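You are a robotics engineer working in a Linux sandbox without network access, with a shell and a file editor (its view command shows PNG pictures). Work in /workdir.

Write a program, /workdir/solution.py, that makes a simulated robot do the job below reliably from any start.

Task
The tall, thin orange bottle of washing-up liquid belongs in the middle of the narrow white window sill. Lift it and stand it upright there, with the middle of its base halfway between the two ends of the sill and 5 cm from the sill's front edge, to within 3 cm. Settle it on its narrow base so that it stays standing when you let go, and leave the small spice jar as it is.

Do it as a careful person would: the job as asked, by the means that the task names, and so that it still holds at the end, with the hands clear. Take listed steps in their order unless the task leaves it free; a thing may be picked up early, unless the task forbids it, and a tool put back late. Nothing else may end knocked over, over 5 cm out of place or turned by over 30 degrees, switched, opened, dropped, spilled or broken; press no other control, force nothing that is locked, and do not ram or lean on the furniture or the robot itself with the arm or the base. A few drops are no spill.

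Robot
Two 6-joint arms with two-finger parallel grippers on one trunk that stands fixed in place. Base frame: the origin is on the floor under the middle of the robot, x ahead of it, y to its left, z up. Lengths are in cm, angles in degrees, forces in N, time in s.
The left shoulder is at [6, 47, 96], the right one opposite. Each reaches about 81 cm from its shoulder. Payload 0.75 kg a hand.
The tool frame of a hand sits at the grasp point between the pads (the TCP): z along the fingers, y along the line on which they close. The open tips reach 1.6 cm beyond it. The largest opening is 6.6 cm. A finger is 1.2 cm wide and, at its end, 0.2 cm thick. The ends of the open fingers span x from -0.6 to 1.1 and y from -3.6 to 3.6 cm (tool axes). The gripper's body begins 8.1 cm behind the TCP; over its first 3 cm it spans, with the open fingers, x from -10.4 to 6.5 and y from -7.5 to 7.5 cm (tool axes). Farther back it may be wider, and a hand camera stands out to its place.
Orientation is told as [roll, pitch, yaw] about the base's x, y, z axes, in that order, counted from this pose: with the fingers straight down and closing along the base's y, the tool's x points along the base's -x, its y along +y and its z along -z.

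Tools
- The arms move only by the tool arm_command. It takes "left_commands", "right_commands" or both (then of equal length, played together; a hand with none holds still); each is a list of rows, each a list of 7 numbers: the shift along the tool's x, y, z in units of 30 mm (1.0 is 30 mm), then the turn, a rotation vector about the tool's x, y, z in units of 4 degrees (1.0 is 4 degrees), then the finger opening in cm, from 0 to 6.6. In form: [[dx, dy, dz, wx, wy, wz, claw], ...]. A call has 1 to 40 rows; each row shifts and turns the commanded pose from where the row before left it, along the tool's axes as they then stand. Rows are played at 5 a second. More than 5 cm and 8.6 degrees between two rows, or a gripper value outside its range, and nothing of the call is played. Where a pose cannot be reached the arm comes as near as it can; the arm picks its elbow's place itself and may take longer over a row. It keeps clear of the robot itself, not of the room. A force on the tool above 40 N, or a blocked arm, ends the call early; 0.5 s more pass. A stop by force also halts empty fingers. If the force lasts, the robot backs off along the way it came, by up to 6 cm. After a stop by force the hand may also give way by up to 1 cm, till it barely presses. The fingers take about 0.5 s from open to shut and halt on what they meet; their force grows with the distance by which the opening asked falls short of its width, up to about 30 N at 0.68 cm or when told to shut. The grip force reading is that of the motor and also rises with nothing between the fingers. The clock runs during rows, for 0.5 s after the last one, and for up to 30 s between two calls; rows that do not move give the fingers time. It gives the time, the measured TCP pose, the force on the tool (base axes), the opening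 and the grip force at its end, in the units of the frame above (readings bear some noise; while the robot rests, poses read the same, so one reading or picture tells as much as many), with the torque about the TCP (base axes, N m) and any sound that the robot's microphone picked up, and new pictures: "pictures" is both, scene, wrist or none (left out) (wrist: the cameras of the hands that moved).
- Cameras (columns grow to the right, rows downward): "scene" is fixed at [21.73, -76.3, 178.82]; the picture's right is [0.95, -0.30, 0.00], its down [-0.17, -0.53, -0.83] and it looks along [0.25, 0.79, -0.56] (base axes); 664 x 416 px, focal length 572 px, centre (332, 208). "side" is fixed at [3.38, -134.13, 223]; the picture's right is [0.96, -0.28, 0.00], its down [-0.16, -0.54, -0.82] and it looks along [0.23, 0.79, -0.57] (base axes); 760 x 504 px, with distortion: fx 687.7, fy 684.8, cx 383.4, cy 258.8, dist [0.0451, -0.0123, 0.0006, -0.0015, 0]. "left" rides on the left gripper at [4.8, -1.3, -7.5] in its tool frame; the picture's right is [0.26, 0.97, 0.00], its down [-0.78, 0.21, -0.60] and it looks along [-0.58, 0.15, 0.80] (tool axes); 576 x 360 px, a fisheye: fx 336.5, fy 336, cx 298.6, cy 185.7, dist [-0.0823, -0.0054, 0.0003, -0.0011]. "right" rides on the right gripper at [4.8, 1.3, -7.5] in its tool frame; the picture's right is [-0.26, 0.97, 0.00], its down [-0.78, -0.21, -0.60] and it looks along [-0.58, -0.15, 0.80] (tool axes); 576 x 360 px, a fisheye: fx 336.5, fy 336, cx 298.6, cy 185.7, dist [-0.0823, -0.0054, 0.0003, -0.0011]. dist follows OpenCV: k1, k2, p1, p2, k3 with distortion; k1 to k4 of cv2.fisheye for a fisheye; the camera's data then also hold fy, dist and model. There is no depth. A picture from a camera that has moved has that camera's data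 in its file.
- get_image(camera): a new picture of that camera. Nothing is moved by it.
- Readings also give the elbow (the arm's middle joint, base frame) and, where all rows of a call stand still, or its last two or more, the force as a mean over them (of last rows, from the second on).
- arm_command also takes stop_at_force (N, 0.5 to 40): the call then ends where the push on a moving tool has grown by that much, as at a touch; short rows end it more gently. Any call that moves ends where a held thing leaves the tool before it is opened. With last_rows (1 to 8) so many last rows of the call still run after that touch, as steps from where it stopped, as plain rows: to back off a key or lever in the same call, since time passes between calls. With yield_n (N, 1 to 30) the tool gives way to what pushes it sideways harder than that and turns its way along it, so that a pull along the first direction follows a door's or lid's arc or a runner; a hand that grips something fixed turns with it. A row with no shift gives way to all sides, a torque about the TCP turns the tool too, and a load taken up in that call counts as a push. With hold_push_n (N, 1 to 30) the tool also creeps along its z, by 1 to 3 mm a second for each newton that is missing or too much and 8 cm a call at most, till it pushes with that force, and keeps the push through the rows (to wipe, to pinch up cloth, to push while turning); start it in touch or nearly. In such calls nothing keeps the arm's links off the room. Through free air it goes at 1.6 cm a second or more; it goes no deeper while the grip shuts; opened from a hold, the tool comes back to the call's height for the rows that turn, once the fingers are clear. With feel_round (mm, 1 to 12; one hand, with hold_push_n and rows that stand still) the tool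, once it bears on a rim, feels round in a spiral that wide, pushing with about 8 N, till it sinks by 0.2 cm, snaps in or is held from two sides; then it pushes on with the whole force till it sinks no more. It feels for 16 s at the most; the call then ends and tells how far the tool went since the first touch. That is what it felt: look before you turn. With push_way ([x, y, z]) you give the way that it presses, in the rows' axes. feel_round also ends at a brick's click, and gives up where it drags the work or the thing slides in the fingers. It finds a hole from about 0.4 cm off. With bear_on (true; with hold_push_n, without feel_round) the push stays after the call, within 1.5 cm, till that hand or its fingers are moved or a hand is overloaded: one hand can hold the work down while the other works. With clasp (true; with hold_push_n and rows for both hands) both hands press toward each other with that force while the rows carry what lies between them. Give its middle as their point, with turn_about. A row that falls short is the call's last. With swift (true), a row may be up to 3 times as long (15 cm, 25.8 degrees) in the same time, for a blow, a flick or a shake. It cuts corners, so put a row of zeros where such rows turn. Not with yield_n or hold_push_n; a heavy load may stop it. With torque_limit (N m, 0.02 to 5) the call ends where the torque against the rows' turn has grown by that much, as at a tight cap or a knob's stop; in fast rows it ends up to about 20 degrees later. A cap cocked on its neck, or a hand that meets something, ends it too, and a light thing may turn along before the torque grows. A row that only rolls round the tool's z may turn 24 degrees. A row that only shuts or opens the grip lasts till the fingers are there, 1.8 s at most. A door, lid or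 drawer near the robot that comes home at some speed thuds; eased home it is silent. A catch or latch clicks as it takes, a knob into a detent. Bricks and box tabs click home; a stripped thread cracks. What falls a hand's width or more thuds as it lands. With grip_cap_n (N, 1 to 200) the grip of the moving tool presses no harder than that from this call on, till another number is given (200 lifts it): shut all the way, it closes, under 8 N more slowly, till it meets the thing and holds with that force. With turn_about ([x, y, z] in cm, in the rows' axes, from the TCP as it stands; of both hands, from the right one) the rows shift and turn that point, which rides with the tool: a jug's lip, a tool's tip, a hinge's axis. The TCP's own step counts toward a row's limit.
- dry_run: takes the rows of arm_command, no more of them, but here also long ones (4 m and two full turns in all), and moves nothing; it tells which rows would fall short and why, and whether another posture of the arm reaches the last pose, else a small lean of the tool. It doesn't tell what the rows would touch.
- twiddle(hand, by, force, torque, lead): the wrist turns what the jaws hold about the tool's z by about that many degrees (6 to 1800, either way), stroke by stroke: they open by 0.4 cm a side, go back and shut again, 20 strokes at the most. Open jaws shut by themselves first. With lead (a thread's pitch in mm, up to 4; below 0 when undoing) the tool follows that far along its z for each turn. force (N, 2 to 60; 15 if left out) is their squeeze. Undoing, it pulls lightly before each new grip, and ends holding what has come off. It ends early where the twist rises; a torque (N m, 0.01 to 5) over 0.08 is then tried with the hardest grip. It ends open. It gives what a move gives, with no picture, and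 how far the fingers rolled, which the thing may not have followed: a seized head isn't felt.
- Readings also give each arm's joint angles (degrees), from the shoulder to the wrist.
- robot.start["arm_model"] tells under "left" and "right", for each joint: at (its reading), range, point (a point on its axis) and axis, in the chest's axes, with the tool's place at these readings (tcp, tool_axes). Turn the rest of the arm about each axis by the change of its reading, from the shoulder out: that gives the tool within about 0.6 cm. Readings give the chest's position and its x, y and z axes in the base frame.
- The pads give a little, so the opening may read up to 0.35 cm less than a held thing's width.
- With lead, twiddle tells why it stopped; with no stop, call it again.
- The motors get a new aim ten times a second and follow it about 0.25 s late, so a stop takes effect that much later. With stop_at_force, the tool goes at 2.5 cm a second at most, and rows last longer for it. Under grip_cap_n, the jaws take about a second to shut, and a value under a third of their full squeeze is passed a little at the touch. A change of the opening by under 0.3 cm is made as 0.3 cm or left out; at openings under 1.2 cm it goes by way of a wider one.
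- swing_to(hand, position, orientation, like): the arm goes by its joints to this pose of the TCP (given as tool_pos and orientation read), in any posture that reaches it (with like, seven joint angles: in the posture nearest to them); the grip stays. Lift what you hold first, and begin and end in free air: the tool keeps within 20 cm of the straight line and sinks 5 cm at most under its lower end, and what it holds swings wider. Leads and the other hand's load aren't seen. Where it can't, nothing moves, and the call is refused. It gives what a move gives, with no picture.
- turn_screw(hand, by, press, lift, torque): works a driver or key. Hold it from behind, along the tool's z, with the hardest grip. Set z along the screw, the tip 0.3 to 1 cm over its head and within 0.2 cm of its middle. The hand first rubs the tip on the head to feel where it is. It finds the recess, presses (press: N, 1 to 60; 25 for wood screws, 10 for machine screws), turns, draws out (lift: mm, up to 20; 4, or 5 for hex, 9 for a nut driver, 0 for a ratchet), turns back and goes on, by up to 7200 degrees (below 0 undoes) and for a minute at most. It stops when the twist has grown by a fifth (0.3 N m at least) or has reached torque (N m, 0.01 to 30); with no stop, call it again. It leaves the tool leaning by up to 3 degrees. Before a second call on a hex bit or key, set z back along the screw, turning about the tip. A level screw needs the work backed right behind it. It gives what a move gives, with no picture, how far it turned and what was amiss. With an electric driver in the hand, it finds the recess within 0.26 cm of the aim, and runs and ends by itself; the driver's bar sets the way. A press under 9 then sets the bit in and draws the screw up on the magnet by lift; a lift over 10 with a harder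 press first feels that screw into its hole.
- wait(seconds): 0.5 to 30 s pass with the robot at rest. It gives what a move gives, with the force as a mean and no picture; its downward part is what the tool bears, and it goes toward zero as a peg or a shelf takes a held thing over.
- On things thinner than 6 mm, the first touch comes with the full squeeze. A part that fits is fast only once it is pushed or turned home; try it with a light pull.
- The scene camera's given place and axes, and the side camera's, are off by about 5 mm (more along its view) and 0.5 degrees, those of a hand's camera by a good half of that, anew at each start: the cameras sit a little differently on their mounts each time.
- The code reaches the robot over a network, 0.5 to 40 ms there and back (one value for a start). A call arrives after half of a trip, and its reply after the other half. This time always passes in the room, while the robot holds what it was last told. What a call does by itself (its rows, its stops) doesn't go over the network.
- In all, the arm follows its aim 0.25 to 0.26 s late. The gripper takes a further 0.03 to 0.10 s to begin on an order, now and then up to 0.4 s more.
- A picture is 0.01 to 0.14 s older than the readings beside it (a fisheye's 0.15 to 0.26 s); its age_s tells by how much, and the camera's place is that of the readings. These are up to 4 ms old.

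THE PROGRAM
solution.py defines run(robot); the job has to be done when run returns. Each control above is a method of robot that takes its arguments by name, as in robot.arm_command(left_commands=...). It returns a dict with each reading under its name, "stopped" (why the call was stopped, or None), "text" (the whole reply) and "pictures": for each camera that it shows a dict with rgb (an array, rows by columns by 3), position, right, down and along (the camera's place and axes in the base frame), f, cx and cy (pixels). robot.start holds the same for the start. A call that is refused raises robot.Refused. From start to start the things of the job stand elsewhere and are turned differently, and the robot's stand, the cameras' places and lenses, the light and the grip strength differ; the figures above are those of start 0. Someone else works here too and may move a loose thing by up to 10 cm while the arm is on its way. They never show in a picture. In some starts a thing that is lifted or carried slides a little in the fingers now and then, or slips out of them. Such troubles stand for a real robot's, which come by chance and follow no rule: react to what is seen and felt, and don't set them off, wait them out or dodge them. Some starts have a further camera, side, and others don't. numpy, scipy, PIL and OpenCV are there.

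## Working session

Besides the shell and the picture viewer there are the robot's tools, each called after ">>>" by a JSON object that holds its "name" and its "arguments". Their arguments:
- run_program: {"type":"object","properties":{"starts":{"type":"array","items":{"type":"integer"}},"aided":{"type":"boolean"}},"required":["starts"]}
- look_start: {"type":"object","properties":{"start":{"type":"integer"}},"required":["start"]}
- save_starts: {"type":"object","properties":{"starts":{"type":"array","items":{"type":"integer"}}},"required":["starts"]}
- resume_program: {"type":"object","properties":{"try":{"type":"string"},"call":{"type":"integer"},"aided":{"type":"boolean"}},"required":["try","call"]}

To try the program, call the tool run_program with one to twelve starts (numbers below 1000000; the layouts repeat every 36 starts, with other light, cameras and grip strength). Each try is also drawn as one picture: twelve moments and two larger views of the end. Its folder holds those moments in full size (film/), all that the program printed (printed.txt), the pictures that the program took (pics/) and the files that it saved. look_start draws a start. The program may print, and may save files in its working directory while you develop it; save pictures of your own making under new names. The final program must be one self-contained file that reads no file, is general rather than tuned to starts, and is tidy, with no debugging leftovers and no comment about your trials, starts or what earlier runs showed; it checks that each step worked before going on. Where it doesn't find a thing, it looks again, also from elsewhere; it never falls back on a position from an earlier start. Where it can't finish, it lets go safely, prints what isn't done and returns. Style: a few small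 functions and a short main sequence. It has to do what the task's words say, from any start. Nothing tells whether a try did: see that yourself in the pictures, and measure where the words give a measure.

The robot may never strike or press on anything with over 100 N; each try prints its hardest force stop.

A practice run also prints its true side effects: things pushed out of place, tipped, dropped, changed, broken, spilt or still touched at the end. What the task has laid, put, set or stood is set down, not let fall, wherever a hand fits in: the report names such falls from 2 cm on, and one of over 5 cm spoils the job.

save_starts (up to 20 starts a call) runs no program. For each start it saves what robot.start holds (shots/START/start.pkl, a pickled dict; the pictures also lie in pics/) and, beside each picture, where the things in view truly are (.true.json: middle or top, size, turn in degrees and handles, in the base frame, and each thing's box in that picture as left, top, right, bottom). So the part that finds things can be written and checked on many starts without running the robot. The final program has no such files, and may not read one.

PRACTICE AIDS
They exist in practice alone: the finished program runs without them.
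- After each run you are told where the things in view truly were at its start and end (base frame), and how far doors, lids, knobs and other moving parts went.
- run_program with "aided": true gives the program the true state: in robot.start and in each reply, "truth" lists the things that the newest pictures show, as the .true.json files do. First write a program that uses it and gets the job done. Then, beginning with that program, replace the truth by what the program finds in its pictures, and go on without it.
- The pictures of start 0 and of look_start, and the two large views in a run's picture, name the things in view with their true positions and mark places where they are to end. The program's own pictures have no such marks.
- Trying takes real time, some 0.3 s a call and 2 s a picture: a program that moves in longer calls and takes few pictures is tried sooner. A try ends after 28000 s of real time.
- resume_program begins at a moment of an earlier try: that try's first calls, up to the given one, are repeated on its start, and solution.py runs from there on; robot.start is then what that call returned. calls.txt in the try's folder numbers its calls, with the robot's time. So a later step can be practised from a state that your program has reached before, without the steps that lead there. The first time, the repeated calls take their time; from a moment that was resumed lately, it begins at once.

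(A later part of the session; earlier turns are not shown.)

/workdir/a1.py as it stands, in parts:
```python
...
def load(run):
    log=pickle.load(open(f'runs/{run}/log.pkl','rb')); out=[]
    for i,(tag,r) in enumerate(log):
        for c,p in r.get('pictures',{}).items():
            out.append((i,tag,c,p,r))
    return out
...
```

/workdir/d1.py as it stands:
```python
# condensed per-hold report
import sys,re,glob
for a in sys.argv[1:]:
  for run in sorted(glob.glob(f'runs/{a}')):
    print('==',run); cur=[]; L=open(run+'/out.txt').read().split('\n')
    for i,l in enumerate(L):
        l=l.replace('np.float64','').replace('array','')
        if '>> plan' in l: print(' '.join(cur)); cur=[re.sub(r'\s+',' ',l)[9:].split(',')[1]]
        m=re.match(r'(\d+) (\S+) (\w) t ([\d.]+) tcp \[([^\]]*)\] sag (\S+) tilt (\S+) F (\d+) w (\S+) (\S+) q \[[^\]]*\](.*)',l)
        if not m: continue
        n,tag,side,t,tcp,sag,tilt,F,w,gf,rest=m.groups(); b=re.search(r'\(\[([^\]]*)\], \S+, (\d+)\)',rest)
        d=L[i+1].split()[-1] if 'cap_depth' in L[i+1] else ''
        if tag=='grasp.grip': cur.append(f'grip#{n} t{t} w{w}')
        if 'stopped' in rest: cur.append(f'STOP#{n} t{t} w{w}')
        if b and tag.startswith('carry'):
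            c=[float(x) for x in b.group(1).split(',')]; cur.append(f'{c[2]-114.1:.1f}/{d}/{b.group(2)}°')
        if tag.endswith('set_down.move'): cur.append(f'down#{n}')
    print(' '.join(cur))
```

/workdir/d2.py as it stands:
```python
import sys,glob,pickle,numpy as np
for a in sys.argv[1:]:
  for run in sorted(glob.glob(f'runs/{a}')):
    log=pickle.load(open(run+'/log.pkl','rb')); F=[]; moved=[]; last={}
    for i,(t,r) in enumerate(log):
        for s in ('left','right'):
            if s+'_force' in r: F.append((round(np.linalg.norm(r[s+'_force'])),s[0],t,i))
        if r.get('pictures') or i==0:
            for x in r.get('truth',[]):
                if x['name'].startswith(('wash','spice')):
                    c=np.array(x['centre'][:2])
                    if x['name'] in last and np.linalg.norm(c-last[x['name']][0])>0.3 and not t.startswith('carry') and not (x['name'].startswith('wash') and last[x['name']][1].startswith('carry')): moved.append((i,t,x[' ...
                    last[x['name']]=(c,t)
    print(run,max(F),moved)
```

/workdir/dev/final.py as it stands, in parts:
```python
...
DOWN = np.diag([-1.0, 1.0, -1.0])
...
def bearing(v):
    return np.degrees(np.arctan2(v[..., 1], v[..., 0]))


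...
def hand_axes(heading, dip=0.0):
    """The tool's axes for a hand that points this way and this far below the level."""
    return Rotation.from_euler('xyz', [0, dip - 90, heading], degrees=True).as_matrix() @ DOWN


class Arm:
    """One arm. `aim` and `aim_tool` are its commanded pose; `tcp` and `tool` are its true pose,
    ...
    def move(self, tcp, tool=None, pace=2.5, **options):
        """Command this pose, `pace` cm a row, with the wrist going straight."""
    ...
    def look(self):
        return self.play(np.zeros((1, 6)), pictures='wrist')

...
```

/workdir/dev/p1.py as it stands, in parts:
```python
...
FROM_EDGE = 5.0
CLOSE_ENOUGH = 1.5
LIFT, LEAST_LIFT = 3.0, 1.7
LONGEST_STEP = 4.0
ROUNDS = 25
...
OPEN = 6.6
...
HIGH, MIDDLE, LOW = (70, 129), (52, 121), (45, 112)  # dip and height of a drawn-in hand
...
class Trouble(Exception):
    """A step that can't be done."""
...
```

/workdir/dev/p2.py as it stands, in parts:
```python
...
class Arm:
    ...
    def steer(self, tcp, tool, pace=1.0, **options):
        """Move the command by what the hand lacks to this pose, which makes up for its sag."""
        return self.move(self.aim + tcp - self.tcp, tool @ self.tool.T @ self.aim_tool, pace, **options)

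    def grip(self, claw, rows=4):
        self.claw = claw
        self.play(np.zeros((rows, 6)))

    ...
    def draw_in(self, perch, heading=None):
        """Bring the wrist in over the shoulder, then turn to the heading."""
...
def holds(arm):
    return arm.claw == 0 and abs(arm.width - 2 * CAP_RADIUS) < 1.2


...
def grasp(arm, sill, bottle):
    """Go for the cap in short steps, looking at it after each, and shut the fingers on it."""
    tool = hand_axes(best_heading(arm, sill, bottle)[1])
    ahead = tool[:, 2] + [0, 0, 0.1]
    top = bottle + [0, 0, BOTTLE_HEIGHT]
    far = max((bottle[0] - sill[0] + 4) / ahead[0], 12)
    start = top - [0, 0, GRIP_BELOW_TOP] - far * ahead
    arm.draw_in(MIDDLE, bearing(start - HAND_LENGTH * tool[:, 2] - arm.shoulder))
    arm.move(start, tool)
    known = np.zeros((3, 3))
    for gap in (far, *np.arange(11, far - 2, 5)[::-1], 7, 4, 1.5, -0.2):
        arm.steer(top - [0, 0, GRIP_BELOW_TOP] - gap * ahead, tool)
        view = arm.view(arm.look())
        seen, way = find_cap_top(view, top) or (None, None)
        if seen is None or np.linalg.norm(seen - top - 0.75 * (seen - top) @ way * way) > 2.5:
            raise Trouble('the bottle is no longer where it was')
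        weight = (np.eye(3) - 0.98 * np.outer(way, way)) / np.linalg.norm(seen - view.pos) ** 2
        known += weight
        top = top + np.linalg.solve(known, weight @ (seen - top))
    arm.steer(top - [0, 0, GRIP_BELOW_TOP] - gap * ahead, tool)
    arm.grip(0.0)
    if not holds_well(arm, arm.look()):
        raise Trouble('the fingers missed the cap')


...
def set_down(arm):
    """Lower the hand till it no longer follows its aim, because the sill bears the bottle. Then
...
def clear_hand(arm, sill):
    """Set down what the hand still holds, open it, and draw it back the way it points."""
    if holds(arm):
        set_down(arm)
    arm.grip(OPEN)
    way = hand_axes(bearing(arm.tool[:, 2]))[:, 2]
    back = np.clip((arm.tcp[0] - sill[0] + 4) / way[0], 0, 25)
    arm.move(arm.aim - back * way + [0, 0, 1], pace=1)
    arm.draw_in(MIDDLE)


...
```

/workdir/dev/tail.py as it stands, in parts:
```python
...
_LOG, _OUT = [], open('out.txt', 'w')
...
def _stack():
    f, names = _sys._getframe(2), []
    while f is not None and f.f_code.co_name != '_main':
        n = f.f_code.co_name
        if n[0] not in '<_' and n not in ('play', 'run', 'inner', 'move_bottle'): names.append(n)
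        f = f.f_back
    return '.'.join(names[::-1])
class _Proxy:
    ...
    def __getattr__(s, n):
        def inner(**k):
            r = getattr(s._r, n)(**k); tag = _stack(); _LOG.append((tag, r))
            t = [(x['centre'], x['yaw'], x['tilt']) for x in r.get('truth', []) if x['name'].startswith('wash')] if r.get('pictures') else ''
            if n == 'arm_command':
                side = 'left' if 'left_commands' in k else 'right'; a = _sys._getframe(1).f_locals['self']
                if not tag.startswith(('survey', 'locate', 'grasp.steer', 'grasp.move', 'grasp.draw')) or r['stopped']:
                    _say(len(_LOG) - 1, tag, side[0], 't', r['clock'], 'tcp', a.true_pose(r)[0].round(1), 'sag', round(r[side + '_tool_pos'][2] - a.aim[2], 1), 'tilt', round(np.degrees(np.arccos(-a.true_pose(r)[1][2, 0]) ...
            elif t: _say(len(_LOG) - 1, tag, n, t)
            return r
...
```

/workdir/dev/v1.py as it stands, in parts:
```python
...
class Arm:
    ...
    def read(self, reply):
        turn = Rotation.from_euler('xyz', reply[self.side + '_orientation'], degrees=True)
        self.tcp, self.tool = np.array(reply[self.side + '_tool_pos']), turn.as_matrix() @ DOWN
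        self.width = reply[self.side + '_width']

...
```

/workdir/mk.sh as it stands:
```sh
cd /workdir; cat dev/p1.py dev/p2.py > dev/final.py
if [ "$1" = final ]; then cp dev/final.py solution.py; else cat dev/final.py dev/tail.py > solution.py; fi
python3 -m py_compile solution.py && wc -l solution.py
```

View /workdir/runs/013_start6/film.png

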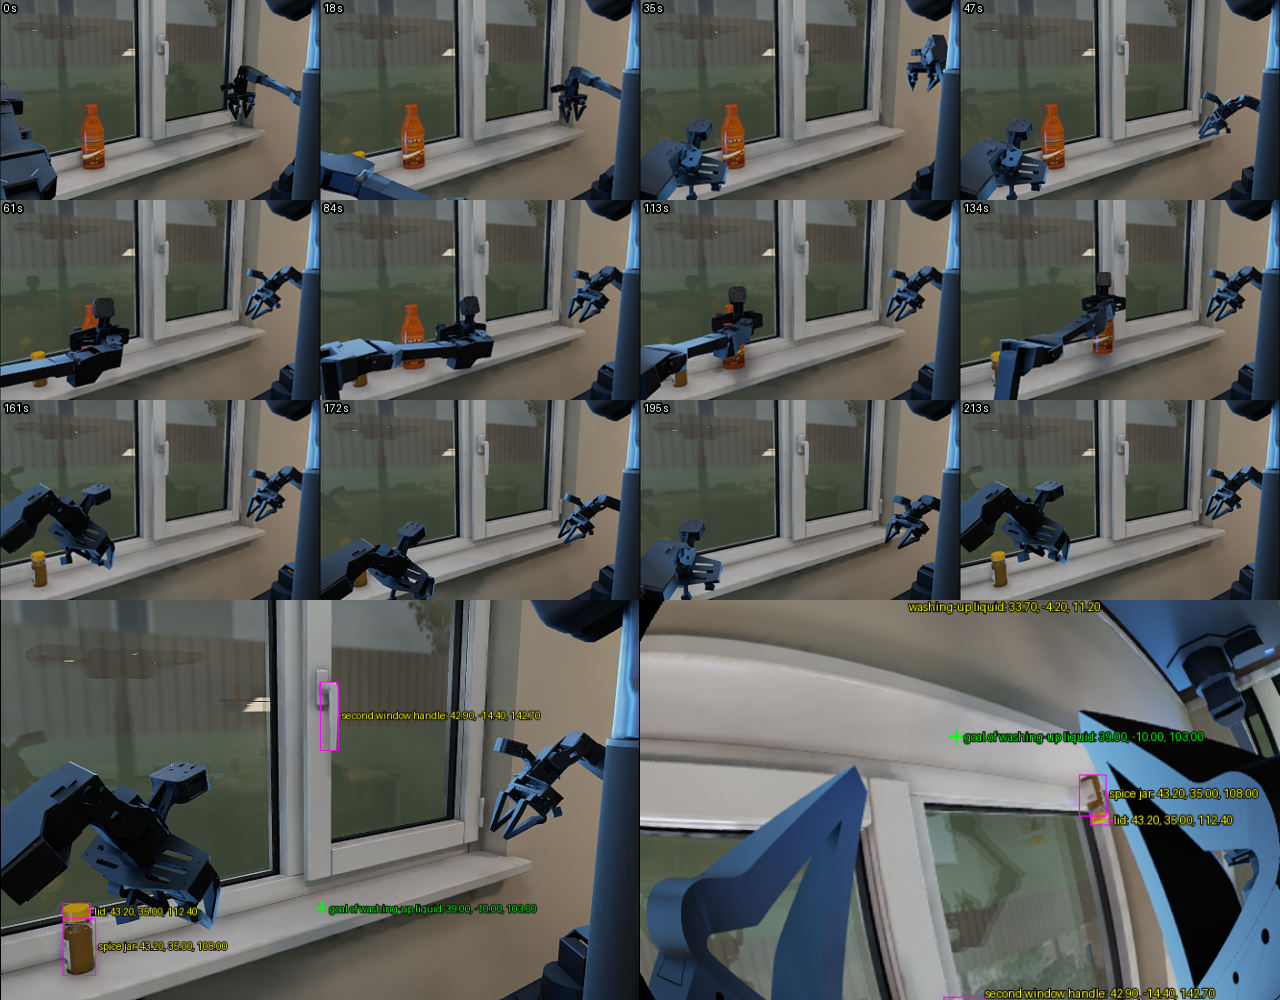

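```bash
cd /workdir && sed -n '104,113p' runs/013_start6/calls.txt | cut -c1-420; python3 - <<'EOF'
import pickle,numpy as np
log=pickle.load(open('runs/013_start6/log.pkl','rb'))
for i in range(104,112):
    t,r=log[i]; print(i,t,r['clock'],r['left_tool_pos'],r['left_orientation'],r['left_joint angles'],[l for l in r['text'].split('\n') if 'sound' in l or 'hear' in l])
print(list(log[110][1].keys()))
EOF
```

```text
104 146.6 s arm_command
105 147.3 s arm_command
106 148.2 s arm_command
107 149.4 s arm_command
108 150.5 s arm_command
109 152.0 s arm_command
110 156.0 s arm_command
111 160.9 s arm_command
112 161.8 s arm_command
113 162.6 s arm_command
104 set_down.steer.move 146.6 [42.58, -11.38, 123.35] [-72.0, -85.2, 29.0] [63.9, 30.3, 0.0, 50.2, -63.0, 23.5, 66.1] []
105 set_down.move 147.3 [42.59, -11.4, 123.35] [-73.5, -85.3, 30.6] [63.9, 30.3, 0.0, 50.2, -63.5, 23.5, 66.5] []
106 set_down.grip 148.2 [42.6, -11.4, 123.35] [-74.1, -85.3, 31.3] [63.9, 30.3, 0.0, 50.2, -63.7, 23.5, 66.7] []
107 set_down.grip 149.4 [42.64, -11.41, 123.25] [-72.9, -85.6, 30.1] [63.9, 30.4, 0.0, 50.2, -64.1, 23.5, 66.8] []
108 set_down.grip 150.5 [42.62, -11.47, 122.99] [-68.9, -85.6, 26.0] [63.9, 30.5, 0.0, 50.5, -63.9, 23.4, 66.6] []
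109 clear_hand.grip 152.0 [42.63, -11.48, 122.85] [-64.1, -85.6, 21.2] [63.9, 30.5, 0.0, 50.5, -63.3, 23.6, 65.9] []
110 clear_hand.move 156.0 [30.94, -1.04, 122.94] [-47.5, -85.6, 4.6] [73.3, 0.1, 0.0, 93.7, -90.6, 30.2, 95.6] ['heard: thud, thud, thud']
111 clear_hand.draw_in.move 160.9 [10.91, 30.31, 120.48] [0.8, -37.0, -73.2] [77.3, -50.7, 0.0, 106.6, -3.3, 87.2, 3.4] []
['stopped', 'text', 'clock', 'left_tool_pos', 'left_orientation', 'left_force', 'left_moment', 'left_width', 'left_gripper_force', 'left_joint angles', 'left_elbow', 'right_tool_pos', 'right_orientation', 'right_force', 'right_moment', 'right_width', 'right_gripper_force', 'right_joint angles', 'right_elbow', "left joints allow a turn about the tool's z of", 'chest position', 'chest axes', 'heard', 'truth', 'pictures']
```

```bash
cd /workdir && python3 - <<'EOF'
import pickle
log=pickle.load(open('runs/013_start6/log.pkl','rb')); print(log[0][1]['arm_model']['left']['range'])
EOF
cat dev/final.py > solution.py; cat >> solution.py <<'EOF'
def run(robot):
    np.set_printoptions(suppress=True, precision=2, linewidth=220)
    arm = Arm(robot, 'left'); arm.aim = np.array([42.59, -11.4, 123.35]); arm.aim_tool = Rotation.from_euler('xyz', [-72.0, -85.2, 29.0], degrees=True).as_matrix() @ DOWN
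    def show(r):
        print(r['clock'], arm.read[0], (arm.read[0]-arm.aim) @ hand_axes(-43), round(bearing(arm.read[1][:, 2]),1), [(x['centre'], x['tilt']) for x in r['truth'] if x['name'].startswith('wash')])
    show(arm.look())
    for k in range(8):
        show(arm.move(arm.aim - 0.95 * hand_axes(-43)[:, 2] + [0, 0, 0.06], pace=1, pictures='both'))
EOF
```

```text
[[-175.0, 175.0], [-104.0, 70.0], [0.0, 0.0], [2.0, 178.0], [-175.0, 175.0], [-105.0, 126.0], [-175.0, 175.0]]
```

>>> {"name": "resume_program", "arguments": {"try": "013_start6", "call": 109, "aided": true}}

```text
start 6: the program ran to its end; ended at 159 s after 9 calls; force stops 0; side effects: none; picture: runs/014_start6/film.png
truly, at the start (base frame, cm): washing-up liquid middle [45.5, 16.1, 114.1], turned -112.0 degrees; fourth window sill top [40.0, -10.0, 103.0], turned -90.0 degrees; lid middle [43.2, 35.0, 112.4], turned 90.0 degrees; spice jar middle [43.2, 35.0, 108.0], turned 90.0 degrees; lid middle [45.5, 16.1, 124.4], turned -112.0 degrees; second window handle middle [42.9, -14.4, 142.7], turned to 0.0 degrees (shut 0.0, open 90.0)
truly, at the end (base frame, cm): washing-up liquid middle [40.9, -12.2, 114.1], turned -141.0 degrees; fourth window sill top [40.0, -10.0, 103.0], turned -90.0 degrees; lid middle [40.9, -12.2, 124.4], turned -141.0 degrees; second window handle middle [42.9, -14.4, 142.7], turned to 0.0 degrees (shut 0.0, open 90.0)
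truly, parts that move: second window handle turns from 0 (shut) to 90 (open) degrees: 0 at the start, 0 to 0 on the way, 0 at the end
152.8 [ 42.61 -11.48 122.82] [ 0.53 -0.04  0.07] -42.9 [([40.9, -12.2, 114.1], 0)]
153.5 [ 42.42 -11.61 120.88] [ 2.53 -0.27  0.97] -42.7 [([40.9, -12.2, 114.1], 0)]
154.3 [ 41.94 -11.   120.81] [ 2.66 -0.15  1.15] -42.5 [([40.7, -12.1, 114.2], 1)]
155.0 [ 41.22 -10.26 120.97] [ 2.56 -0.1   1.07] -42.6 [([40.7, -12.1, 114.2], 1)]
155.8 [ 40.53  -9.67 121.06] [ 2.53 -0.14  1.11] -42.7 [([40.9, -12.2, 114.1], 0)]
156.5 [ 39.63  -9.14 121.21] [ 2.44 -0.37  1.04] -43.1 [([40.9, -12.2, 114.1], 0)]
157.3 [ 38.78  -8.46 121.31] [ 2.4  -0.45  0.91] -43.3 [([40.9, -12.2, 114.1], 0)]
158.2 [ 38.14  -7.83 121.26] [ 2.51 -0.42  0.96] -43.3 [([40.9, -12.2, 114.1], 0)]
159.0 [ 37.5   -7.14 121.46] [ 2.37 -0.36  0.97] -43.3 [([40.9, -12.2, 114.1], 0)]
```

```bash
cd /workdir && python3 - <<'EOF'
p2=open('dev/p2.py').read()
def rep(s,a,b):
    assert s.count(a)==1,(a,s.count(a)); return s.replace(a,b)
p2=rep(p2,'''    """Set down what the hand still holds, open it, and draw it back the way it points."""
    if holds(arm):
        set_down(arm)
    arm.grip(OPEN)
    way = hand_axes(bearing(arm.tool[:, 2]))[:, 2]
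    back = np.clip((arm.tcp[0] - sill[0] + 4) / way[0], 0, 25)
    arm.move(arm.aim - back * way + [0, 0, 1], pace=1)
    arm.draw_in(MIDDLE)
''','''    """Set down what the hand still holds, open it, and draw it back the way it points. It rises
    first, as the arm sags when it draws in and the bottle is wider further down."""
    if holds(arm):
        set_down(arm)
    arm.grip(OPEN)
    start, tool = arm.tcp, hand_axes(bearing(arm.tool[:, 2]))
    clear = np.clip((start[0] - sill[0] + 4) / tool[0, 2], 8, 25)
    for back, up in ((0, 1.5), (0, 2), (0.7, 3), (2, 3), (4, 3), (clear, 3)):
        arm.steer(start - back * tool[:, 2] + [0, 0, up], tool)
    arm.draw_in(MIDDLE)
''')
open('dev/p2.py','w').write(p2)
t=open('dev/tail.py').read()
t=rep(t,"            r = getattr(s._r, n)(**k); tag = _stack(); _LOG.append((tag, r))","            tag = _stack()\n            if tag.startswith(('clear_hand.steer', 'clear_hand.grip')) and 'truth' in s.start: k['pictures'] = 'both'\n            r = getattr(s._r, n)(**k); _LOG.append((tag, r))")
open('dev/tail.py','w').write(t)
EOF
sh mk.sh; cat > d3.py <<'EOF'
# retreat report: hand height change / sideways drift / bottle shift
import sys,re,glob,numpy as np
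for a in sys.argv[1:]:
  for run in sorted(glob.glob(f'runs/{a}')):
    out=[]
    for l in open(run+'/out.txt'):
        m=re.match(r'(\d+) (clear_hand\S+) (\w) t ([\d.]+) tcp \[([^\]]*)\] sag (\S+) tilt (\S+) F (\d+)(.*)',l)
        if not m or 'draw_in' in m.group(2) or 'set_down' in m.group(2): continue
        p=np.array(m.group(5).split(),float); b=re.search(r'\(\[([^\]]*)\], \S+, (\d+)\)',m.group(9)); c=np.array(b.group(1).split(','),float) if b else None
        if m.group(2).endswith('grip'): p0,c0=p,c; out.append('|'+m.group(3)); continue
        d=np.linalg.norm(c-c0) if c is not None and c0 is not None else -1
        out.append(f"{np.linalg.norm((p-p0)[:2]):.1f}^{p[2]-p0[2]:.1f}"+(f"F{m.group(8)}" if int(m.group(8))>28 else '')+(f"!{d:.1f}" if d>0.11 else '')+('STOP' if 'stopped' in l else ''))
    print(run[5:],' '.join(out))
EOF
```

```text
677 solution.py
```

>>> {"name": "run_program", "arguments": {"starts": [6,8,9,21,26,27,29,31,32,33,34,35], "aided": true}}

```text
start 6: the program ran to its end; ended at 220 s after 176 calls; force stops 0; side effects: none; picture: runs/015_start6/film.png
truly, at the start (base frame, cm): washing-up liquid middle [45.5, 16.1, 114.1], turned -112.0 degrees; fourth window sill top [40.0, -10.0, 103.0], turned -90.0 degrees; lid middle [43.2, 35.0, 112.4], turned 90.0 degrees; spice jar middle [43.2, 35.0, 108.0], turned 90.0 degrees; lid middle [45.5, 16.1, 124.4], turned -112.0 degrees; second window handle middle [42.9, -14.4, 142.7], turned to 0.0 degrees (shut 0.0, open 90.0)
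truly, at the end (base frame, cm): washing-up liquid middle [38.9, -10.3, 114.1], turned -133.0 degrees; fourth window sill top [40.0, -10.0, 103.0], turned -90.0 degrees; lid middle [43.2, 35.0, 112.4], turned 90.0 degrees; lid middle [38.9, -10.3, 124.5], turned -133.0 degrees; spice jar middle [43.2, 35.0, 108.0], turned 90.0 degrees; second window handle middle [42.9, -14.4, 142.7], turned to 0.0 degrees (shut 0.0, open 90.0)
truly, parts that move: second window handle turns from 0 (shut) to 90 (open) degrees: 0 at the start, 0 to 0 on the way, 0 at the end
Starting over: the left arm was stopped: stopped in row 3 (left hand): the held thing left the tool; the commanded pose is now the measured one.
Starting over: the left arm was stopped: stopped in row 4 (left hand): the held thing left the tool; the commanded pose is now the measured one.
Done: the bottle stands 0.3 cm from its place.

start 8: the program ran to its end; ended at 174 s after 144 calls; force stops 0; side effects: none; picture: runs/015_start8/film.png
truly, at the start (base frame, cm): washing-up liquid middle [57.5, 17.8, 114.1], turned 81.0 degrees; fourth window sill top [55.0, -5.0, 103.0], turned -90.0 degrees; lid middle [53.0, 48.0, 112.4], turned 90.0 degrees; spice jar middle [53.0, 48.0, 108.0], turned 90.0 degrees; lid middle [57.5, 17.8, 124.4], turned 82.0 degrees
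truly, at the end (base frame, cm): washing-up liquid middle [53.2, -5.0, 114.1], turned 42.0 degrees; fourth window sill top [55.0, -5.0, 103.0], turned -90.0 degrees; lid middle [53.0, 48.0, 112.4], turned 90.0 degrees; spice jar middle [53.0, 48.0, 108.0], turned 90.0 degrees
truly, parts that move: second window handle turns from 0 (shut) to 90 (open) degrees: 0 at the start, 0 to 0 on the way, 0 at the end
Done: the bottle stands 0.5 cm from its place.

start 9: the program ran to its end; ended at 125 s after 101 calls; force stops 0; side effects: none; picture: runs/015_start9/film.png
truly, at the start (base frame, cm): washing-up liquid middle [44.3, 1.0, 114.1], turned -175.0 degrees; fourth window sill top [40.0, -10.0, 103.0], turned -90.0 degrees; lid middle [38.0, 20.0, 112.4], turned 90.0 degrees; spice jar middle [38.0, 20.0, 108.0], turned 90.0 degrees; second window handle middle [42.9, -14.4, 142.7], turned to 0.0 degrees (shut 0.0, open 90.0)
truly, at the end (base frame, cm): washing-up liquid middle [38.7, -9.8, 114.1], turned -178.0 degrees; fourth window sill top [40.0, -10.0, 103.0], turned -90.0 degrees; lid middle [38.0, 20.0, 112.4], turned 90.0 degrees; spice jar middle [38.0, 20.0, 108.0], turned 90.0 degrees; lid middle [38.7, -9.8, 124.4], turned -178.0 degrees; second window handle middle [42.9, -14.4, 142.7], turned to 0.0 degrees (shut 0.0, open 90.0)
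truly, parts that move: second window handle turns from 0 (shut) to 90 (open) degrees: 0 at the start, 0 to 0 on the way, 0 at the end
Done: the bottle stands 0.6 cm from its place.

start 21: the program ran to its end; ended at 118 s after 96 calls; force stops 0; side effects: none; picture: runs/015_start21/film.png
truly, at the start (base frame, cm): washing-up liquid middle [45.7, -4.4, 114.1], turned 74.0 degrees; fourth window sill top [40.0, -10.0, 103.0], turned -90.0 degrees; lid middle [38.0, 27.6, 112.4], turned 90.0 degrees; spice jar middle [38.0, 27.6, 108.0], turned 90.0 degrees; second window handle middle [42.9, -14.4, 142.7], turned to 0.0 degrees (shut 0.0, open 90.0)
truly, at the end (base frame, cm): washing-up liquid middle [39.6, -9.3, 114.1], turned 65.0 degrees; fourth window sill top [40.0, -10.0, 103.0], turned -90.0 degrees; lid middle [38.0, 27.6, 112.4], turned 90.0 degrees; spice jar middle [38.0, 27.6, 108.0], turned 90.0 degrees; lid middle [39.6, -9.3, 124.4], turned 65.0 degrees; second window handle middle [42.9, -14.4, 142.7], turned to 0.0 degrees (shut 0.0, open 90.0)
truly, parts that move: second window handle turns from 0 (shut) to 90 (open) degrees: 0 at the start, 0 to 0 on the way, 0 at the end
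Done: the bottle stands 0.7 cm from its place.

start 26: the program ran to its end; ended at 122 s after 97 calls; force stops 0; side effects: none; picture: runs/015_start26/film.png
truly, at the start (base frame, cm): washing-up liquid middle [40.5, -0.9, 114.1], turned 61.0 degrees; fourth window sill top [40.0, -15.0, 103.0], turned -90.0 degrees; lid middle [38.0, 20.4, 112.4], turned 90.0 degrees; spice jar middle [38.0, 20.4, 108.0], turned 90.0 degrees; second window handle middle [42.9, -19.4, 142.7], turned to 0.0 degrees (shut 0.0, open 90.0); lid middle [40.5, -0.9, 124.4], turned 61.0 degrees
truly, at the end (base frame, cm): washing-up liquid middle [38.6, -15.0, 114.1], turned 53.0 degrees; fourth window sill top [40.0, -15.0, 103.0], turned -90.0 degrees; lid middle [38.0, 20.4, 112.4], turned 90.0 degrees; lid middle [38.6, -15.0, 124.4], turned 53.0 degrees; spice jar middle [38.0, 20.4, 108.0], turned 90.0 degrees; second window handle middle [42.9, -19.4, 142.7], turned to 0.0 degrees (shut 0.0, open 90.0)
truly, parts that move: second window handle turns from 0 (shut) to 90 (open) degrees: 0 at the start, 0 to 0 on the way, 0 at the end
Done: the bottle stands 0.5 cm from its place.

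start 27: the program ran to its end; ended at 184 s after 156 calls; force stops 0; side effects: none; picture: runs/015_start27/film.png
truly, at the start (base frame, cm): washing-up liquid middle [48.3, 17.6, 114.1], turned 104.0 degrees; fourth window sill top [45.0, -15.0, 103.0], turned -90.0 degrees; lid middle [42.7, 47.1, 112.4], turned 89.0 degrees; spice jar middle [42.7, 47.1, 108.0], turned 89.0 degrees; lid middle [48.3, 17.6, 124.4], turned 104.0 degrees; second window handle middle [47.9, -19.4, 142.7], turned to 0.0 degrees (shut 0.0, open 90.0)
truly, at the end (base frame, cm): washing-up liquid middle [43.8, -15.2, 114.1], turned 74.0 degrees; fourth window sill top [45.0, -15.0, 103.0], turned -90.0 degrees; lid middle [43.8, -15.2, 124.4], turned 74.0 degrees; lid middle [42.7, 47.1, 112.4], turned 89.0 degrees; spice jar middle [42.7, 47.1, 108.0], turned 89.0 degrees; second window handle middle [47.9, -19.4, 142.7], turned to 0.0 degrees (shut 0.0, open 90.0)
truly, parts that move: second window handle turns from 0 (shut) to 90 (open) degrees: 0 at the start, 0 to 0 on the way, 0 at the end
Done: the bottle stands 0.4 cm from its place.

start 29: the program ran to its end; ended at 179 s after 147 calls; force stops 0; side effects: none; picture: runs/015_start29/film.png
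truly, at the start (base frame, cm): washing-up liquid middle [42.7, 14.5, 114.1], turned 104.0 degrees; fourth window sill top [45.0, -10.0, 103.0], turned -90.0 degrees; lid middle [43.0, 45.8, 112.4], turned 90.0 degrees; spice jar middle [43.0, 45.8, 108.0], turned 90.0 degrees; lid middle [42.7, 14.5, 124.4], turned 104.0 degrees
truly, at the end (base frame, cm): washing-up liquid middle [43.9, -9.9, 114.1], turned 88.0 degrees; fourth window sill top [45.0, -10.0, 103.0], turned -90.0 degrees; lid middle [43.0, 45.8, 112.4], turned 90.0 degrees; spice jar middle [43.0, 45.8, 108.0], turned 90.0 degrees; lid middle [43.9, -9.9, 124.4], turned 88.0 degrees; second window handle middle [47.9, -14.4, 142.7], turned to 0.0 degrees (shut 0.0, open 90.0)
truly, parts that move: second window handle turns from 0 (shut) to 90 (open) degrees: 0 at the start, 0 to 0 on the way, 0 at the end
Done: the bottle stands 0.3 cm from its place.

start 31: the program ran to its end; ended at 171 s after 132 calls; force stops 0; side effects: none; picture: runs/015_start31/film.png
truly, at the start (base frame, cm): washing-up liquid middle [42.5, 19.9, 114.1], turned 8.0 degrees; fourth window sill top [40.0, -5.0, 103.0], turned -90.0 degrees; lid middle [38.0, 33.4, 112.4], turned 90.0 degrees; spice jar middle [38.0, 33.4, 108.0], turned 90.0 degrees; lid middle [42.5, 19.9, 124.4], turned 8.0 degrees
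truly, at the end (base frame, cm): washing-up liquid middle [38.9, -5.1, 114.1], turned -13.0 degrees; fourth window sill top [40.0, -5.0, 103.0], turned -90.0 degrees; lid middle [38.0, 33.4, 112.4], turned 90.0 degrees; spice jar middle [38.0, 33.4, 108.0], turned 90.0 degrees; lid middle [38.9, -5.1, 124.4], turned -13.0 degrees; second window handle middle [42.9, -9.4, 142.7], turned to 0.0 degrees (shut 0.0, open 90.0)
truly, parts that move: second window handle turns from 0 (shut) to 90 (open) degrees: 0 at the start, 0 to 0 on the way, 0 at the end
Starting over: the left arm was stopped: stopped in row 1 (left hand): the held thing left the tool; the commanded pose is now the measured one.
Done: the bottle stands 0.4 cm from its place.

start 32: the program ran to its end; ended at 115 s after 93 calls; force stops 0; side effects: none; picture: runs/015_start32/film.png
truly, at the start (base frame, cm): washing-up liquid middle [42.4, -4.0, 114.1], turned -74.0 degrees; fourth window sill top [45.0, -10.0, 103.0], turned -90.0 degrees; lid middle [43.0, 26.1, 112.4], turned 90.0 degrees; spice jar middle [43.0, 26.1, 108.0], turned 90.0 degrees
truly, at the end (base frame, cm): washing-up liquid middle [43.8, -9.7, 114.1], turned -79.0 degrees; fourth window sill top [45.0, -10.0, 103.0], turned -90.0 degrees; lid middle [43.0, 26.1, 112.4], turned 90.0 degrees; spice jar middle [43.0, 26.1, 108.0], turned 90.0 degrees; lid middle [43.8, -9.7, 124.4], turned -79.0 degrees; second window handle middle [47.9, -14.4, 142.7], turned to 0.0 degrees (shut 0.0, open 90.0)
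truly, parts that move: second window handle turns from 0 (shut) to 90 (open) degrees: 0 at the start, 0 to 0 on the way, 0 at the end
Done: the bottle stands 0.2 cm from its place.

start 33: the program ran to its end; ended at 183 s after 150 calls; force stops 0; side effects: none; picture: runs/015_start33/film.png
truly, at the start (base frame, cm): washing-up liquid middle [45.4, 11.3, 114.1], turned 97.0 degrees; fourth window sill top [45.0, -25.0, 103.0], turned -90.0 degrees; lid middle [43.0, 25.5, 112.4], turned 90.0 degrees; spice jar middle [43.0, 25.5, 108.0], turned 90.0 degrees; second window handle middle [47.9, -29.4, 142.7], turned to 0.0 degrees (shut 0.0, open 90.0); lid middle [45.4, 11.3, 124.4], turned 97.0 degrees
truly, at the end (base frame, cm): washing-up liquid middle [43.9, -25.3, 114.1], turned 66.0 degrees; fourth window sill top [45.0, -25.0, 103.0], turned -90.0 degrees; lid middle [43.9, -25.3, 124.4], turned 66.0 degrees; lid middle [43.0, 25.5, 112.4], turned 90.0 degrees; spice jar middle [43.0, 25.5, 108.0], turned 90.0 degrees; second window handle middle [47.9, -29.4, 142.7], turned to 0.0 degrees (shut 0.0, open 90.0)
truly, parts that move: second window handle turns from 0 (shut) to 90 (open) degrees: 0 at the start, 0 to 0 on the way, 0 at the end
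Done: the bottle stands 1.0 cm from its place.

start 34: the program ran to its end; ended at 118 s after 92 calls; force stops 0; side effects: none; picture: runs/015_start34/film.png
truly, at the start (base frame, cm): washing-up liquid middle [40.2, 12.2, 114.1], turned -133.0 degrees; fourth window sill top [40.0, -10.0, 103.0], turned -90.0 degrees; lid middle [38.0, 26.9, 112.4], turned 90.0 degrees; spice jar middle [38.0, 26.9, 108.0], turned 90.0 degrees; lid middle [40.2, 12.2, 124.4], turned -133.0 degrees; second window handle middle [42.9, -14.4, 142.7], turned to 0.0 degrees (shut 0.0, open 90.0)
truly, at the end (base frame, cm): washing-up liquid middle [39.6, -8.8, 114.1], turned -151.0 degrees; fourth window sill top [40.0, -10.0, 103.0], turned -90.0 degrees; lid middle [38.0, 26.9, 112.4], turned 90.0 degrees; spice jar middle [38.0, 26.9, 108.0], turned 90.0 degrees; lid middle [39.6, -8.8, 124.4], turned -151.0 degrees; second window handle middle [42.9, -14.4, 142.7], turned to 0.0 degrees (shut 0.0, open 90.0)
truly, parts that move: second window handle turns from 0 (shut) to 90 (open) degrees: 0 at the start, 0 to 0 on the way, 0 at the end
Done: the bottle stands 0.9 cm from its place.

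start 35: the program ran to its end; ended at 121 s after 95 calls; force stops 0; side effects: none; picture: runs/015_start35/film.png
truly, at the start (base frame, cm): washing-up liquid middle [40.0, 13.7, 114.1], turned -108.0 degrees; fourth window sill top [40.0, -10.0, 103.0], turned -90.0 degrees; lid middle [38.0, 42.8, 112.4], turned 90.0 degrees; spice jar middle [38.0, 42.8, 108.0], turned 90.0 degrees; lid middle [40.0, 13.7, 124.4], turned -108.0 degrees; second window handle middle [42.9, -14.4, 142.7], turned to 0.0 degrees (shut 0.0, open 90.0)
truly, at the end (base frame, cm): washing-up liquid middle [38.4, -9.5, 114.1], turned -129.0 degrees; fourth window sill top [40.0, -10.0, 103.0], turned -90.0 degrees; lid middle [38.0, 42.8, 112.4], turned 90.0 degrees; spice jar middle [38.0, 42.8, 108.0], turned 90.0 degrees; lid middle [38.4, -9.5, 124.4], turned -129.0 degrees; second window handle middle [42.9, -14.4, 142.7], turned to 0.0 degrees (shut 0.0, open 90.0)
truly, parts that move: second window handle turns from 0 (shut) to 90 (open) degrees: 0 at the start, 0 to 0 on the way, 0 at the end
Done: the bottle stands 0.3 cm from its place.
```

```bash
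cd /workdir; python3 d3.py '015_*'; python3 d2.py '015_*' | cut -c1-250
```

```text
015_start21 |l 0.2^1.3 0.1^2.1 0.2^2.2 1.5^1.8 4.0^3.2 12.2^3.5
015_start26 |r 0.1^0.9 0.3^1.9 0.5^2.4 2.0^3.7 4.1^3.1 9.1^3.2
015_start27 |l 0.0^1.0 0.1^2.0 0.3^2.0 1.6^2.6 4.0^3.3 10.7^3.4 |r 0.0^0.8 0.3^1.7 0.4^2.1 2.0^3.7 4.1^3.1 9.8^3.3
015_start29 |l 0.0^1.2 0.0^2.0 0.3^2.0 1.5^2.3 3.9^3.3 9.0^3.4 |r 0.1^0.9 0.4^1.8 0.4^1.8 1.9^3.8 4.1^3.2 10.1^3.1
015_start31 |l 0.1^1.1 0.1^2.2 0.3^2.6 1.7^3.5 4.0^3.2 13.8^3.1 |l 0.1^1.0 0.0^2.2 0.2^2.0 1.6^2.6 4.0^3.2 12.0^3.3
015_start32 |r 0.1^1.0 0.1^2.0 0.4^1.7 2.1^3.6 4.0^3.0 10.2^3.2
015_start33 |l 0.0^0.9 0.0^2.1 0.4^2.0 1.6^2.5 4.1^3.2 9.9^3.4 |r 0.0^1.0 0.1^1.8 0.4^2.3 2.0^3.8 4.1^3.2 10.4^2.9
015_start34 |l 0.3^1.2 0.2^2.0 0.1^2.0 1.7^2.0 3.9^3.1 13.9^3.9
015_start35 |l 0.1^0.9 0.1^2.0 0.2^1.9 1.6^2.3 4.0^3.2 12.8^3.9
015_start6 |l 0.1^1.4 0.2^2.3 0.4^2.8 1.5^2.8 4.2^3.3 13.4^3.2 |l 0.2^1.6 0.3^2.3 0.4^2.7 1.4^2.5 4.1^3.1 12.2^3.4 |r 0.0^1.0 0.1^1.8 0.4^2.2 2.2^3.8 4.1^3.2 11.0^3.1
015_start8 |l 0.2^1.2 0.1^2.0 0.1^1.8 1.7^2.2 4.1^3.1 10.2^3.3 |r 0.1^1.3 0.0^1.9 0.2^1.7 1.7^2.8 4.1^3.2 9.7^3.4
015_start9 |r 0.1^0.6 0.1^1.7 0.5^2.2 2.0^3.8 4.0^2.9 10.4^3.4
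runs/015_start21 (30, 'l', 'carry.steer.move', 64) []
runs/015_start26 (22, 'r', 'carry.steer.move', 59) []
runs/015_start27 (26, 'l', 'carry.steer.move', 70) []
runs/015_start29 (25, 'r', 'carry.steer.move', 112) []
runs/015_start31 (28, 'l', 'carry.steer.move', 104) []
runs/015_start32 (25, 'r', 'carry.steer.move', 59) []
runs/015_start33 (24, 'r', 'carry.steer.move', 112) []
runs/015_start34 (29, 'l', 'carry.steer.move', 66) []
runs/015_start35 (25, 'l', 'carry.steer.move', 69) []
runs/015_start6 (25, 'r', 'carry.steer.move', 138) []
runs/015_start8 (29, 'r', 'set_down.steer.move', 117) []
runs/015_start9 (24, 'r', 'carry.steer.move', 64) []
```

```bash
cd /workdir && cat > d4.py <<'EOF'
import sys,re,glob,numpy as np
S=[]
for a in sys.argv[1:]:
  for run in sorted(glob.glob(f'runs/{a}')):
    for l in open(run+'/out.txt'):
        if '>> plan' in l: b=np.array(re.search(r'array\(\[([^\]]*)\]',l).group(1).split(','),float)
        m=re.match(r'(\d+) grasp.grip (\w) t ([\d.]+) tcp \[([^\]]*)\]',l)
        if m: d=np.array(m.group(4).split(),float)-b-[0,0,20.5]; S.append((round(np.linalg.norm(d[:2]),1),run[5:],m.group(2),d.round(1)))
S.sort(key=lambda s:-s[0]); print(len(S),np.median([s[0] for s in S])); [print(s) for s in S[:8]]
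EOF
python3 d4.py '011_*' '012_*' '015_*'; grep -c plan runs/013_*/out.txt; grep -h '>> plan' runs/013_start30/out.txt runs/013_start11/out.txt | cut -c1-150
```

```text
52 0.45
(np.float64(1.5), '012_start17', 'l', array([1.2, 0.9, 1.1]))
(np.float64(1.5), '015_start27', 'l', array([1.1, 1. , 0. ]))
(np.float64(1.4), '015_start33', 'r', array([ 1.4, -0.1,  1.4]))
(np.float64(1.1), '012_start20', 'l', array([-1.1, -0.1, -0.1]))
(np.float64(1.1), '012_start24', 'l', array([-0.9,  0.7,  0.2]))
(np.float64(1.0), '015_start31', 'l', array([0.8, 0.6, 0.5]))
(np.float64(1.0), '015_start34', 'l', array([0.9, 0.5, 0.1]))
(np.float64(1.0), '015_start8', 'l', array([0.6, 0.8, 0.8]))
runs/013_start11/out.txt:5
runs/013_start30/out.txt:5
runs/013_start6/out.txt:3
  >> plan (2.0, 'left', array([ 44.15,  12.1 , 102.65]), array([ 43.1 ,  -0.01, 102.65]), 8)
  >> plan (np.float64(0.02), 'right', array([ 48.04,   3.23, 102.65]), array([ 44.1 , -15.  , 102.65]), 13)
  >> plan (0.0, 'right', array([ 41.15,   6.25, 102.65]), array([ 44.1 , -15.  , 102.65]), 10)
  >> plan (np.float64(1.83), 'right', array([ 46.22,   7.96, 102.65]), array([ 44.1 , -15.  , 102.65]), 11)
  >> plan (0.0, 'right', array([ 41.6 , -16.1 , 102.65]), array([ 44.1 , -15.  , 102.65]), 4)
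  >> plan (np.float64(0.05), 'left', array([ 42.96,  17.01, 102.8 ]), array([ 38.7, -10.1, 102.8]), 15)
  >> plan (np.float64(0.05), 'left', array([ 47.1 ,   7.65, 102.8 ]), array([ 38.7, -10.1, 102.8]), 14)
  >> plan (np.float64(0.05), 'left', array([ 40.02,  10.8 , 102.8 ]), array([ 38.7, -10.1, 102.8]), 10)
  >> plan (np.float64(3.38), 'right', array([ 43.07, -10.41, 102.8 ]), array([ 38.7, -10.1, 102.8]), 7)
  >> plan (np.float64(0.21), 'right', array([ 41.  , -12.55, 102.8 ]), array([ 38.7, -10.1, 102.8]), 6)
```

```bash
cd /workdir && python3 - <<'EOF'
p1=open('dev/p1.py').read(); p2=open('dev/p2.py').read()
def rep(s,a,b):
    assert s.count(a)==1,(a,s.count(a)); return s.replace(a,b)
if 'MOVED' not in p1:
    p1=rep(p1,"CLOSE_ENOUGH = 1.5\n","CLOSE_ENOUGH = 1.5\nMOVED = 2.5  # a bottle seen this far from where it was has been moved\n")
    p2=rep(p2,"@ way * way) > 2.5:","@ way * way) > MOVED:")
    p2=rep(p2,"""        top = top + np.linalg.solve(known, weight @ (seen - top))
""","""        top = top + np.linalg.solve(known, weight @ (seen - top))
    if np.linalg.norm((top - bottle)[:2]) > MOVED:
        raise Trouble('the bottle is not quite where it was')
""")
    open('dev/p1.py','w').write(p1); open('dev/p2.py','w').write(p2)
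EOF
sh mk.sh; cat >> solution.py <<'EOF'
_loc=locate; _n=[0]
def locate(robot, arms, sill, near):
    b,j=_loc(robot,arms,sill,near); k=_n[0]; _n[0]+=1
    if k<2: return b+[[-3.5,1,0],[4,-1,0]][k],j
    if k==2 and abs(b[1]-sill[1])>16: return b,(b+sill+[5,0,0])/2
    return b,j
EOF
```

```text
680 solution.py
```

>>> {"name": "run_program", "arguments": {"starts": [11,30,6], "aided": true}}

```text
start 11: the program ran to its end; ended at 258 s after 202 calls; force stops 0; side effects: none; picture: runs/016_start11/film.png
truly, at the start (base frame, cm): washing-up liquid middle [42.8, 10.1, 114.1], turned 60.0 degrees; fourth window sill top [40.0, -10.0, 103.0], turned -90.0 degrees; lid middle [38.0, 23.1, 112.4], turned 90.0 degrees; spice jar middle [38.0, 23.1, 108.0], turned 90.0 degrees; lid middle [42.8, 10.1, 124.4], turned 60.0 degrees; second window handle middle [42.9, -14.4, 142.7], turned to 0.0 degrees (shut 0.0, open 90.0)
truly, at the end (base frame, cm): washing-up liquid middle [38.7, -10.3, 114.1], turned 44.0 degrees; fourth window sill top [40.0, -10.0, 103.0], turned -90.0 degrees; lid middle [38.0, 23.1, 112.4], turned 90.0 degrees; spice jar middle [38.0, 23.1, 108.0], turned 90.0 degrees; lid middle [38.7, -10.3, 124.4], turned 44.0 degrees; second window handle middle [42.9, -14.4, 142.7], turned to 0.0 degrees (shut 0.0, open 90.0)
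truly, parts that move: second window handle turns from 0 (shut) to 90 (open) degrees: 0 at the start, 0 to 0 on the way, 0 at the end
Starting over: the bottle is not quite where it was.
Starting over: the bottle is not quite where it was.
Done: the bottle stands 0.2 cm from its place.

start 30: the program ran to its end; ended at 223 s after 175 calls; force stops 0; side effects: none; picture: runs/016_start30/film.png
truly, at the start (base frame, cm): washing-up liquid middle [44.0, 5.8, 114.1], turned -160.0 degrees; fourth window sill top [45.0, -15.0, 103.0], turned -90.0 degrees; lid middle [43.0, 35.3, 112.4], turned 90.0 degrees; spice jar middle [43.0, 35.3, 108.0], turned 90.0 degrees; second window handle middle [47.9, -19.4, 142.7], turned to 0.0 degrees (shut 0.0, open 90.0); lid middle [44.0, 5.8, 124.4], turned -160.0 degrees
truly, at the end (base frame, cm): washing-up liquid middle [44.2, -15.0, 114.1], turned -172.0 degrees; fourth window sill top [45.0, -15.0, 103.0], turned -90.0 degrees; lid middle [43.0, 35.3, 112.4], turned 90.0 degrees; lid middle [44.2, -15.0, 124.4], turned -172.0 degrees; spice jar middle [43.0, 35.3, 108.0], turned 90.0 degrees; second window handle middle [47.9, -19.4, 142.7], turned to 0.0 degrees (shut 0.0, open 90.0)
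truly, parts that move: second window handle turns from 0 (shut) to 90 (open) degrees: 0 at the start, 0 to 0 on the way, 0 at the end
Starting over: the bottle is not quite where it was.
Starting over: the bottle is no longer where it was.
Starting over: the left arm was stopped: stopped in row 2 (left hand): the held thing left the tool; the commanded pose is now the measured one.
Done: the bottle stands 0.7 cm from its place.

start 6: the program ran to its end; ended at 314 s after 241 calls; force stops 0; side effects: none; picture: runs/016_start6/film.png
truly, at the start (base frame, cm): washing-up liquid middle [45.5, 16.1, 114.1], turned -112.0 degrees; fourth window sill top [40.0, -10.0, 103.0], turned -90.0 degrees; lid middle [43.2, 35.0, 112.4], turned 90.0 degrees; spice jar middle [43.2, 35.0, 108.0], turned 90.0 degrees; lid middle [45.5, 16.1, 124.4], turned -112.0 degrees; second window handle middle [42.9, -14.4, 142.7], turned to 0.0 degrees (shut 0.0, open 90.0)
truly, at the end (base frame, cm): washing-up liquid middle [38.5, -9.8, 114.1], turned -142.0 degrees; fourth window sill top [40.0, -10.0, 103.0], turned -90.0 degrees; lid middle [43.2, 35.0, 112.4], turned 90.0 degrees; lid middle [38.5, -9.8, 124.4], turned -142.0 degrees; spice jar middle [43.2, 35.0, 108.0], turned 90.0 degrees; second window handle middle [42.9, -14.4, 142.7], turned to 0.0 degrees (shut 0.0, open 90.0)
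truly, parts that move: second window handle turns from 0 (shut) to 90 (open) degrees: 0 at the start, 0 to 0 on the way, 0 at the end
Starting over: the bottle is not quite where it was.
Starting over: the bottle is not quite where it was.
Starting over: the bottle has slid in the fingers.
Starting over: the bottle has slid in the fingers.
Done: the bottle stands 0.4 cm from its place.
```

```bash
cd /workdir && sh mk.sh; R=$(ls runs | tail -1 | cut -c1-3); python3 d1.py "${R}_*" | grep -v '^$' | sed -E 's#/[0-9.-]+/#/#g; s/grip#[0-9]+ t[0-9.]+ //' | cut -c1-260; python3 d3.py "${R}_*"
```

```text
680 solution.py
== runs/016_start11
 'left'
 'left'
 'left' w3.55 2.0/2° 2.7/1° 2.9/0° 2.8/1° 3.0/1° 3.1/1° 4.1/1° 3.1/1° 3.1/1° 3.2/1° 3.1/1° 3.3/0° down#133
 'right' w3.38 2.2/1° 3.0/1° 3.1/0° 1.4/2° 3.3/1° 3.2/0° 3.3/1° 3.3/1° 3.1/1° down#186
== runs/016_start30
 'right'
 'right'
 'left' w3.45 2.3/1° 2.7/1° 3.2/1° 3.3/1° STOP#104 t137.7 w0.0 0.1//1°
 'right' w3.48 1.5/1° 2.6/1° 2.6/1° 2.0/1° 3.3/0° 3.1/0° 3.4/0° 3.3/0° 3.3/0° 3.3/0° 3.2/0° down#158
== runs/016_start6
 'left'
 'left'
 'left' w3.57 1.8/1° 0.1/1° down#121
 'left' w3.5 0.8/1° down#165
 'left' w3.57 2.0/1° 2.4/1° 2.5/1° 3.5/0° 3.2/0° 3.1/0° 3.2/0° 3.6/0° 2.9/1° 2.8/1° 2.9/0° 3.0/0° 2.7/1° 2.9/1° 2.8/1° 2.5/1° 2.5/1° down#224
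016_start11 |l 0.1^0.9 0.2^2.0 0.4^1.9 1.8^3.4 4.1^3.2 14.4^3.4 |l 0.0^1.4 0.0^2.1 0.4^2.1 1.7^3.2 4.1^3.2 14.1^3.4 |l 0.0^1.1 0.1^1.7 0.4^1.9 1.7^3.2 4.1^3.1 9.5^3.1 |r 0.0^0.9 0.1^1.7 0.6^2.2 1.9^3.5 4.1^2.9 10.3^3.2
016_start30 |r 0.1^1.4 0.1^1.9 0.2^1.9 1.5^2.3 4.1^3.1 11.3^3.5 |r 0.1^1.2 0.3^1.5 0.4^2.1 1.9^3.9 4.0^3.1 8.1^3.2 |l 0.2^1.3!0.1 0.4^2.5!0.1 0.6^3.1!0.1 1.3^1.5!0.1 4.2^3.2!0.1 10.6^3.3!0.1 |r 0.2^0.3 0.2^1.6 0.4^2.1 2.1^4.0 4.1^3.3 10.4^3.2
016_start6 |l 0.1^1.4 0.1^1.9 0.2^1.8 2.0^4.0 4.2^3.0 16.9^3.8 |l 0.1^1.0 0.1^2.0 0.5^2.4 2.0^3.3 4.0^3.1 16.3^3.5 |l 0.0^1.2 0.0^2.0 0.3^2.3 2.0^3.3 3.9^3.2 17.0^3.6 |l 0.1^1.1 0.1^2.2 0.4^2.3 1.7^3.3 4.1^3.2 17.2^3.9 |l 0.1^1.5 0.2^2.0 0.1^1.9 1.5^2.5 3.9^3.3 13.7^3.7
```

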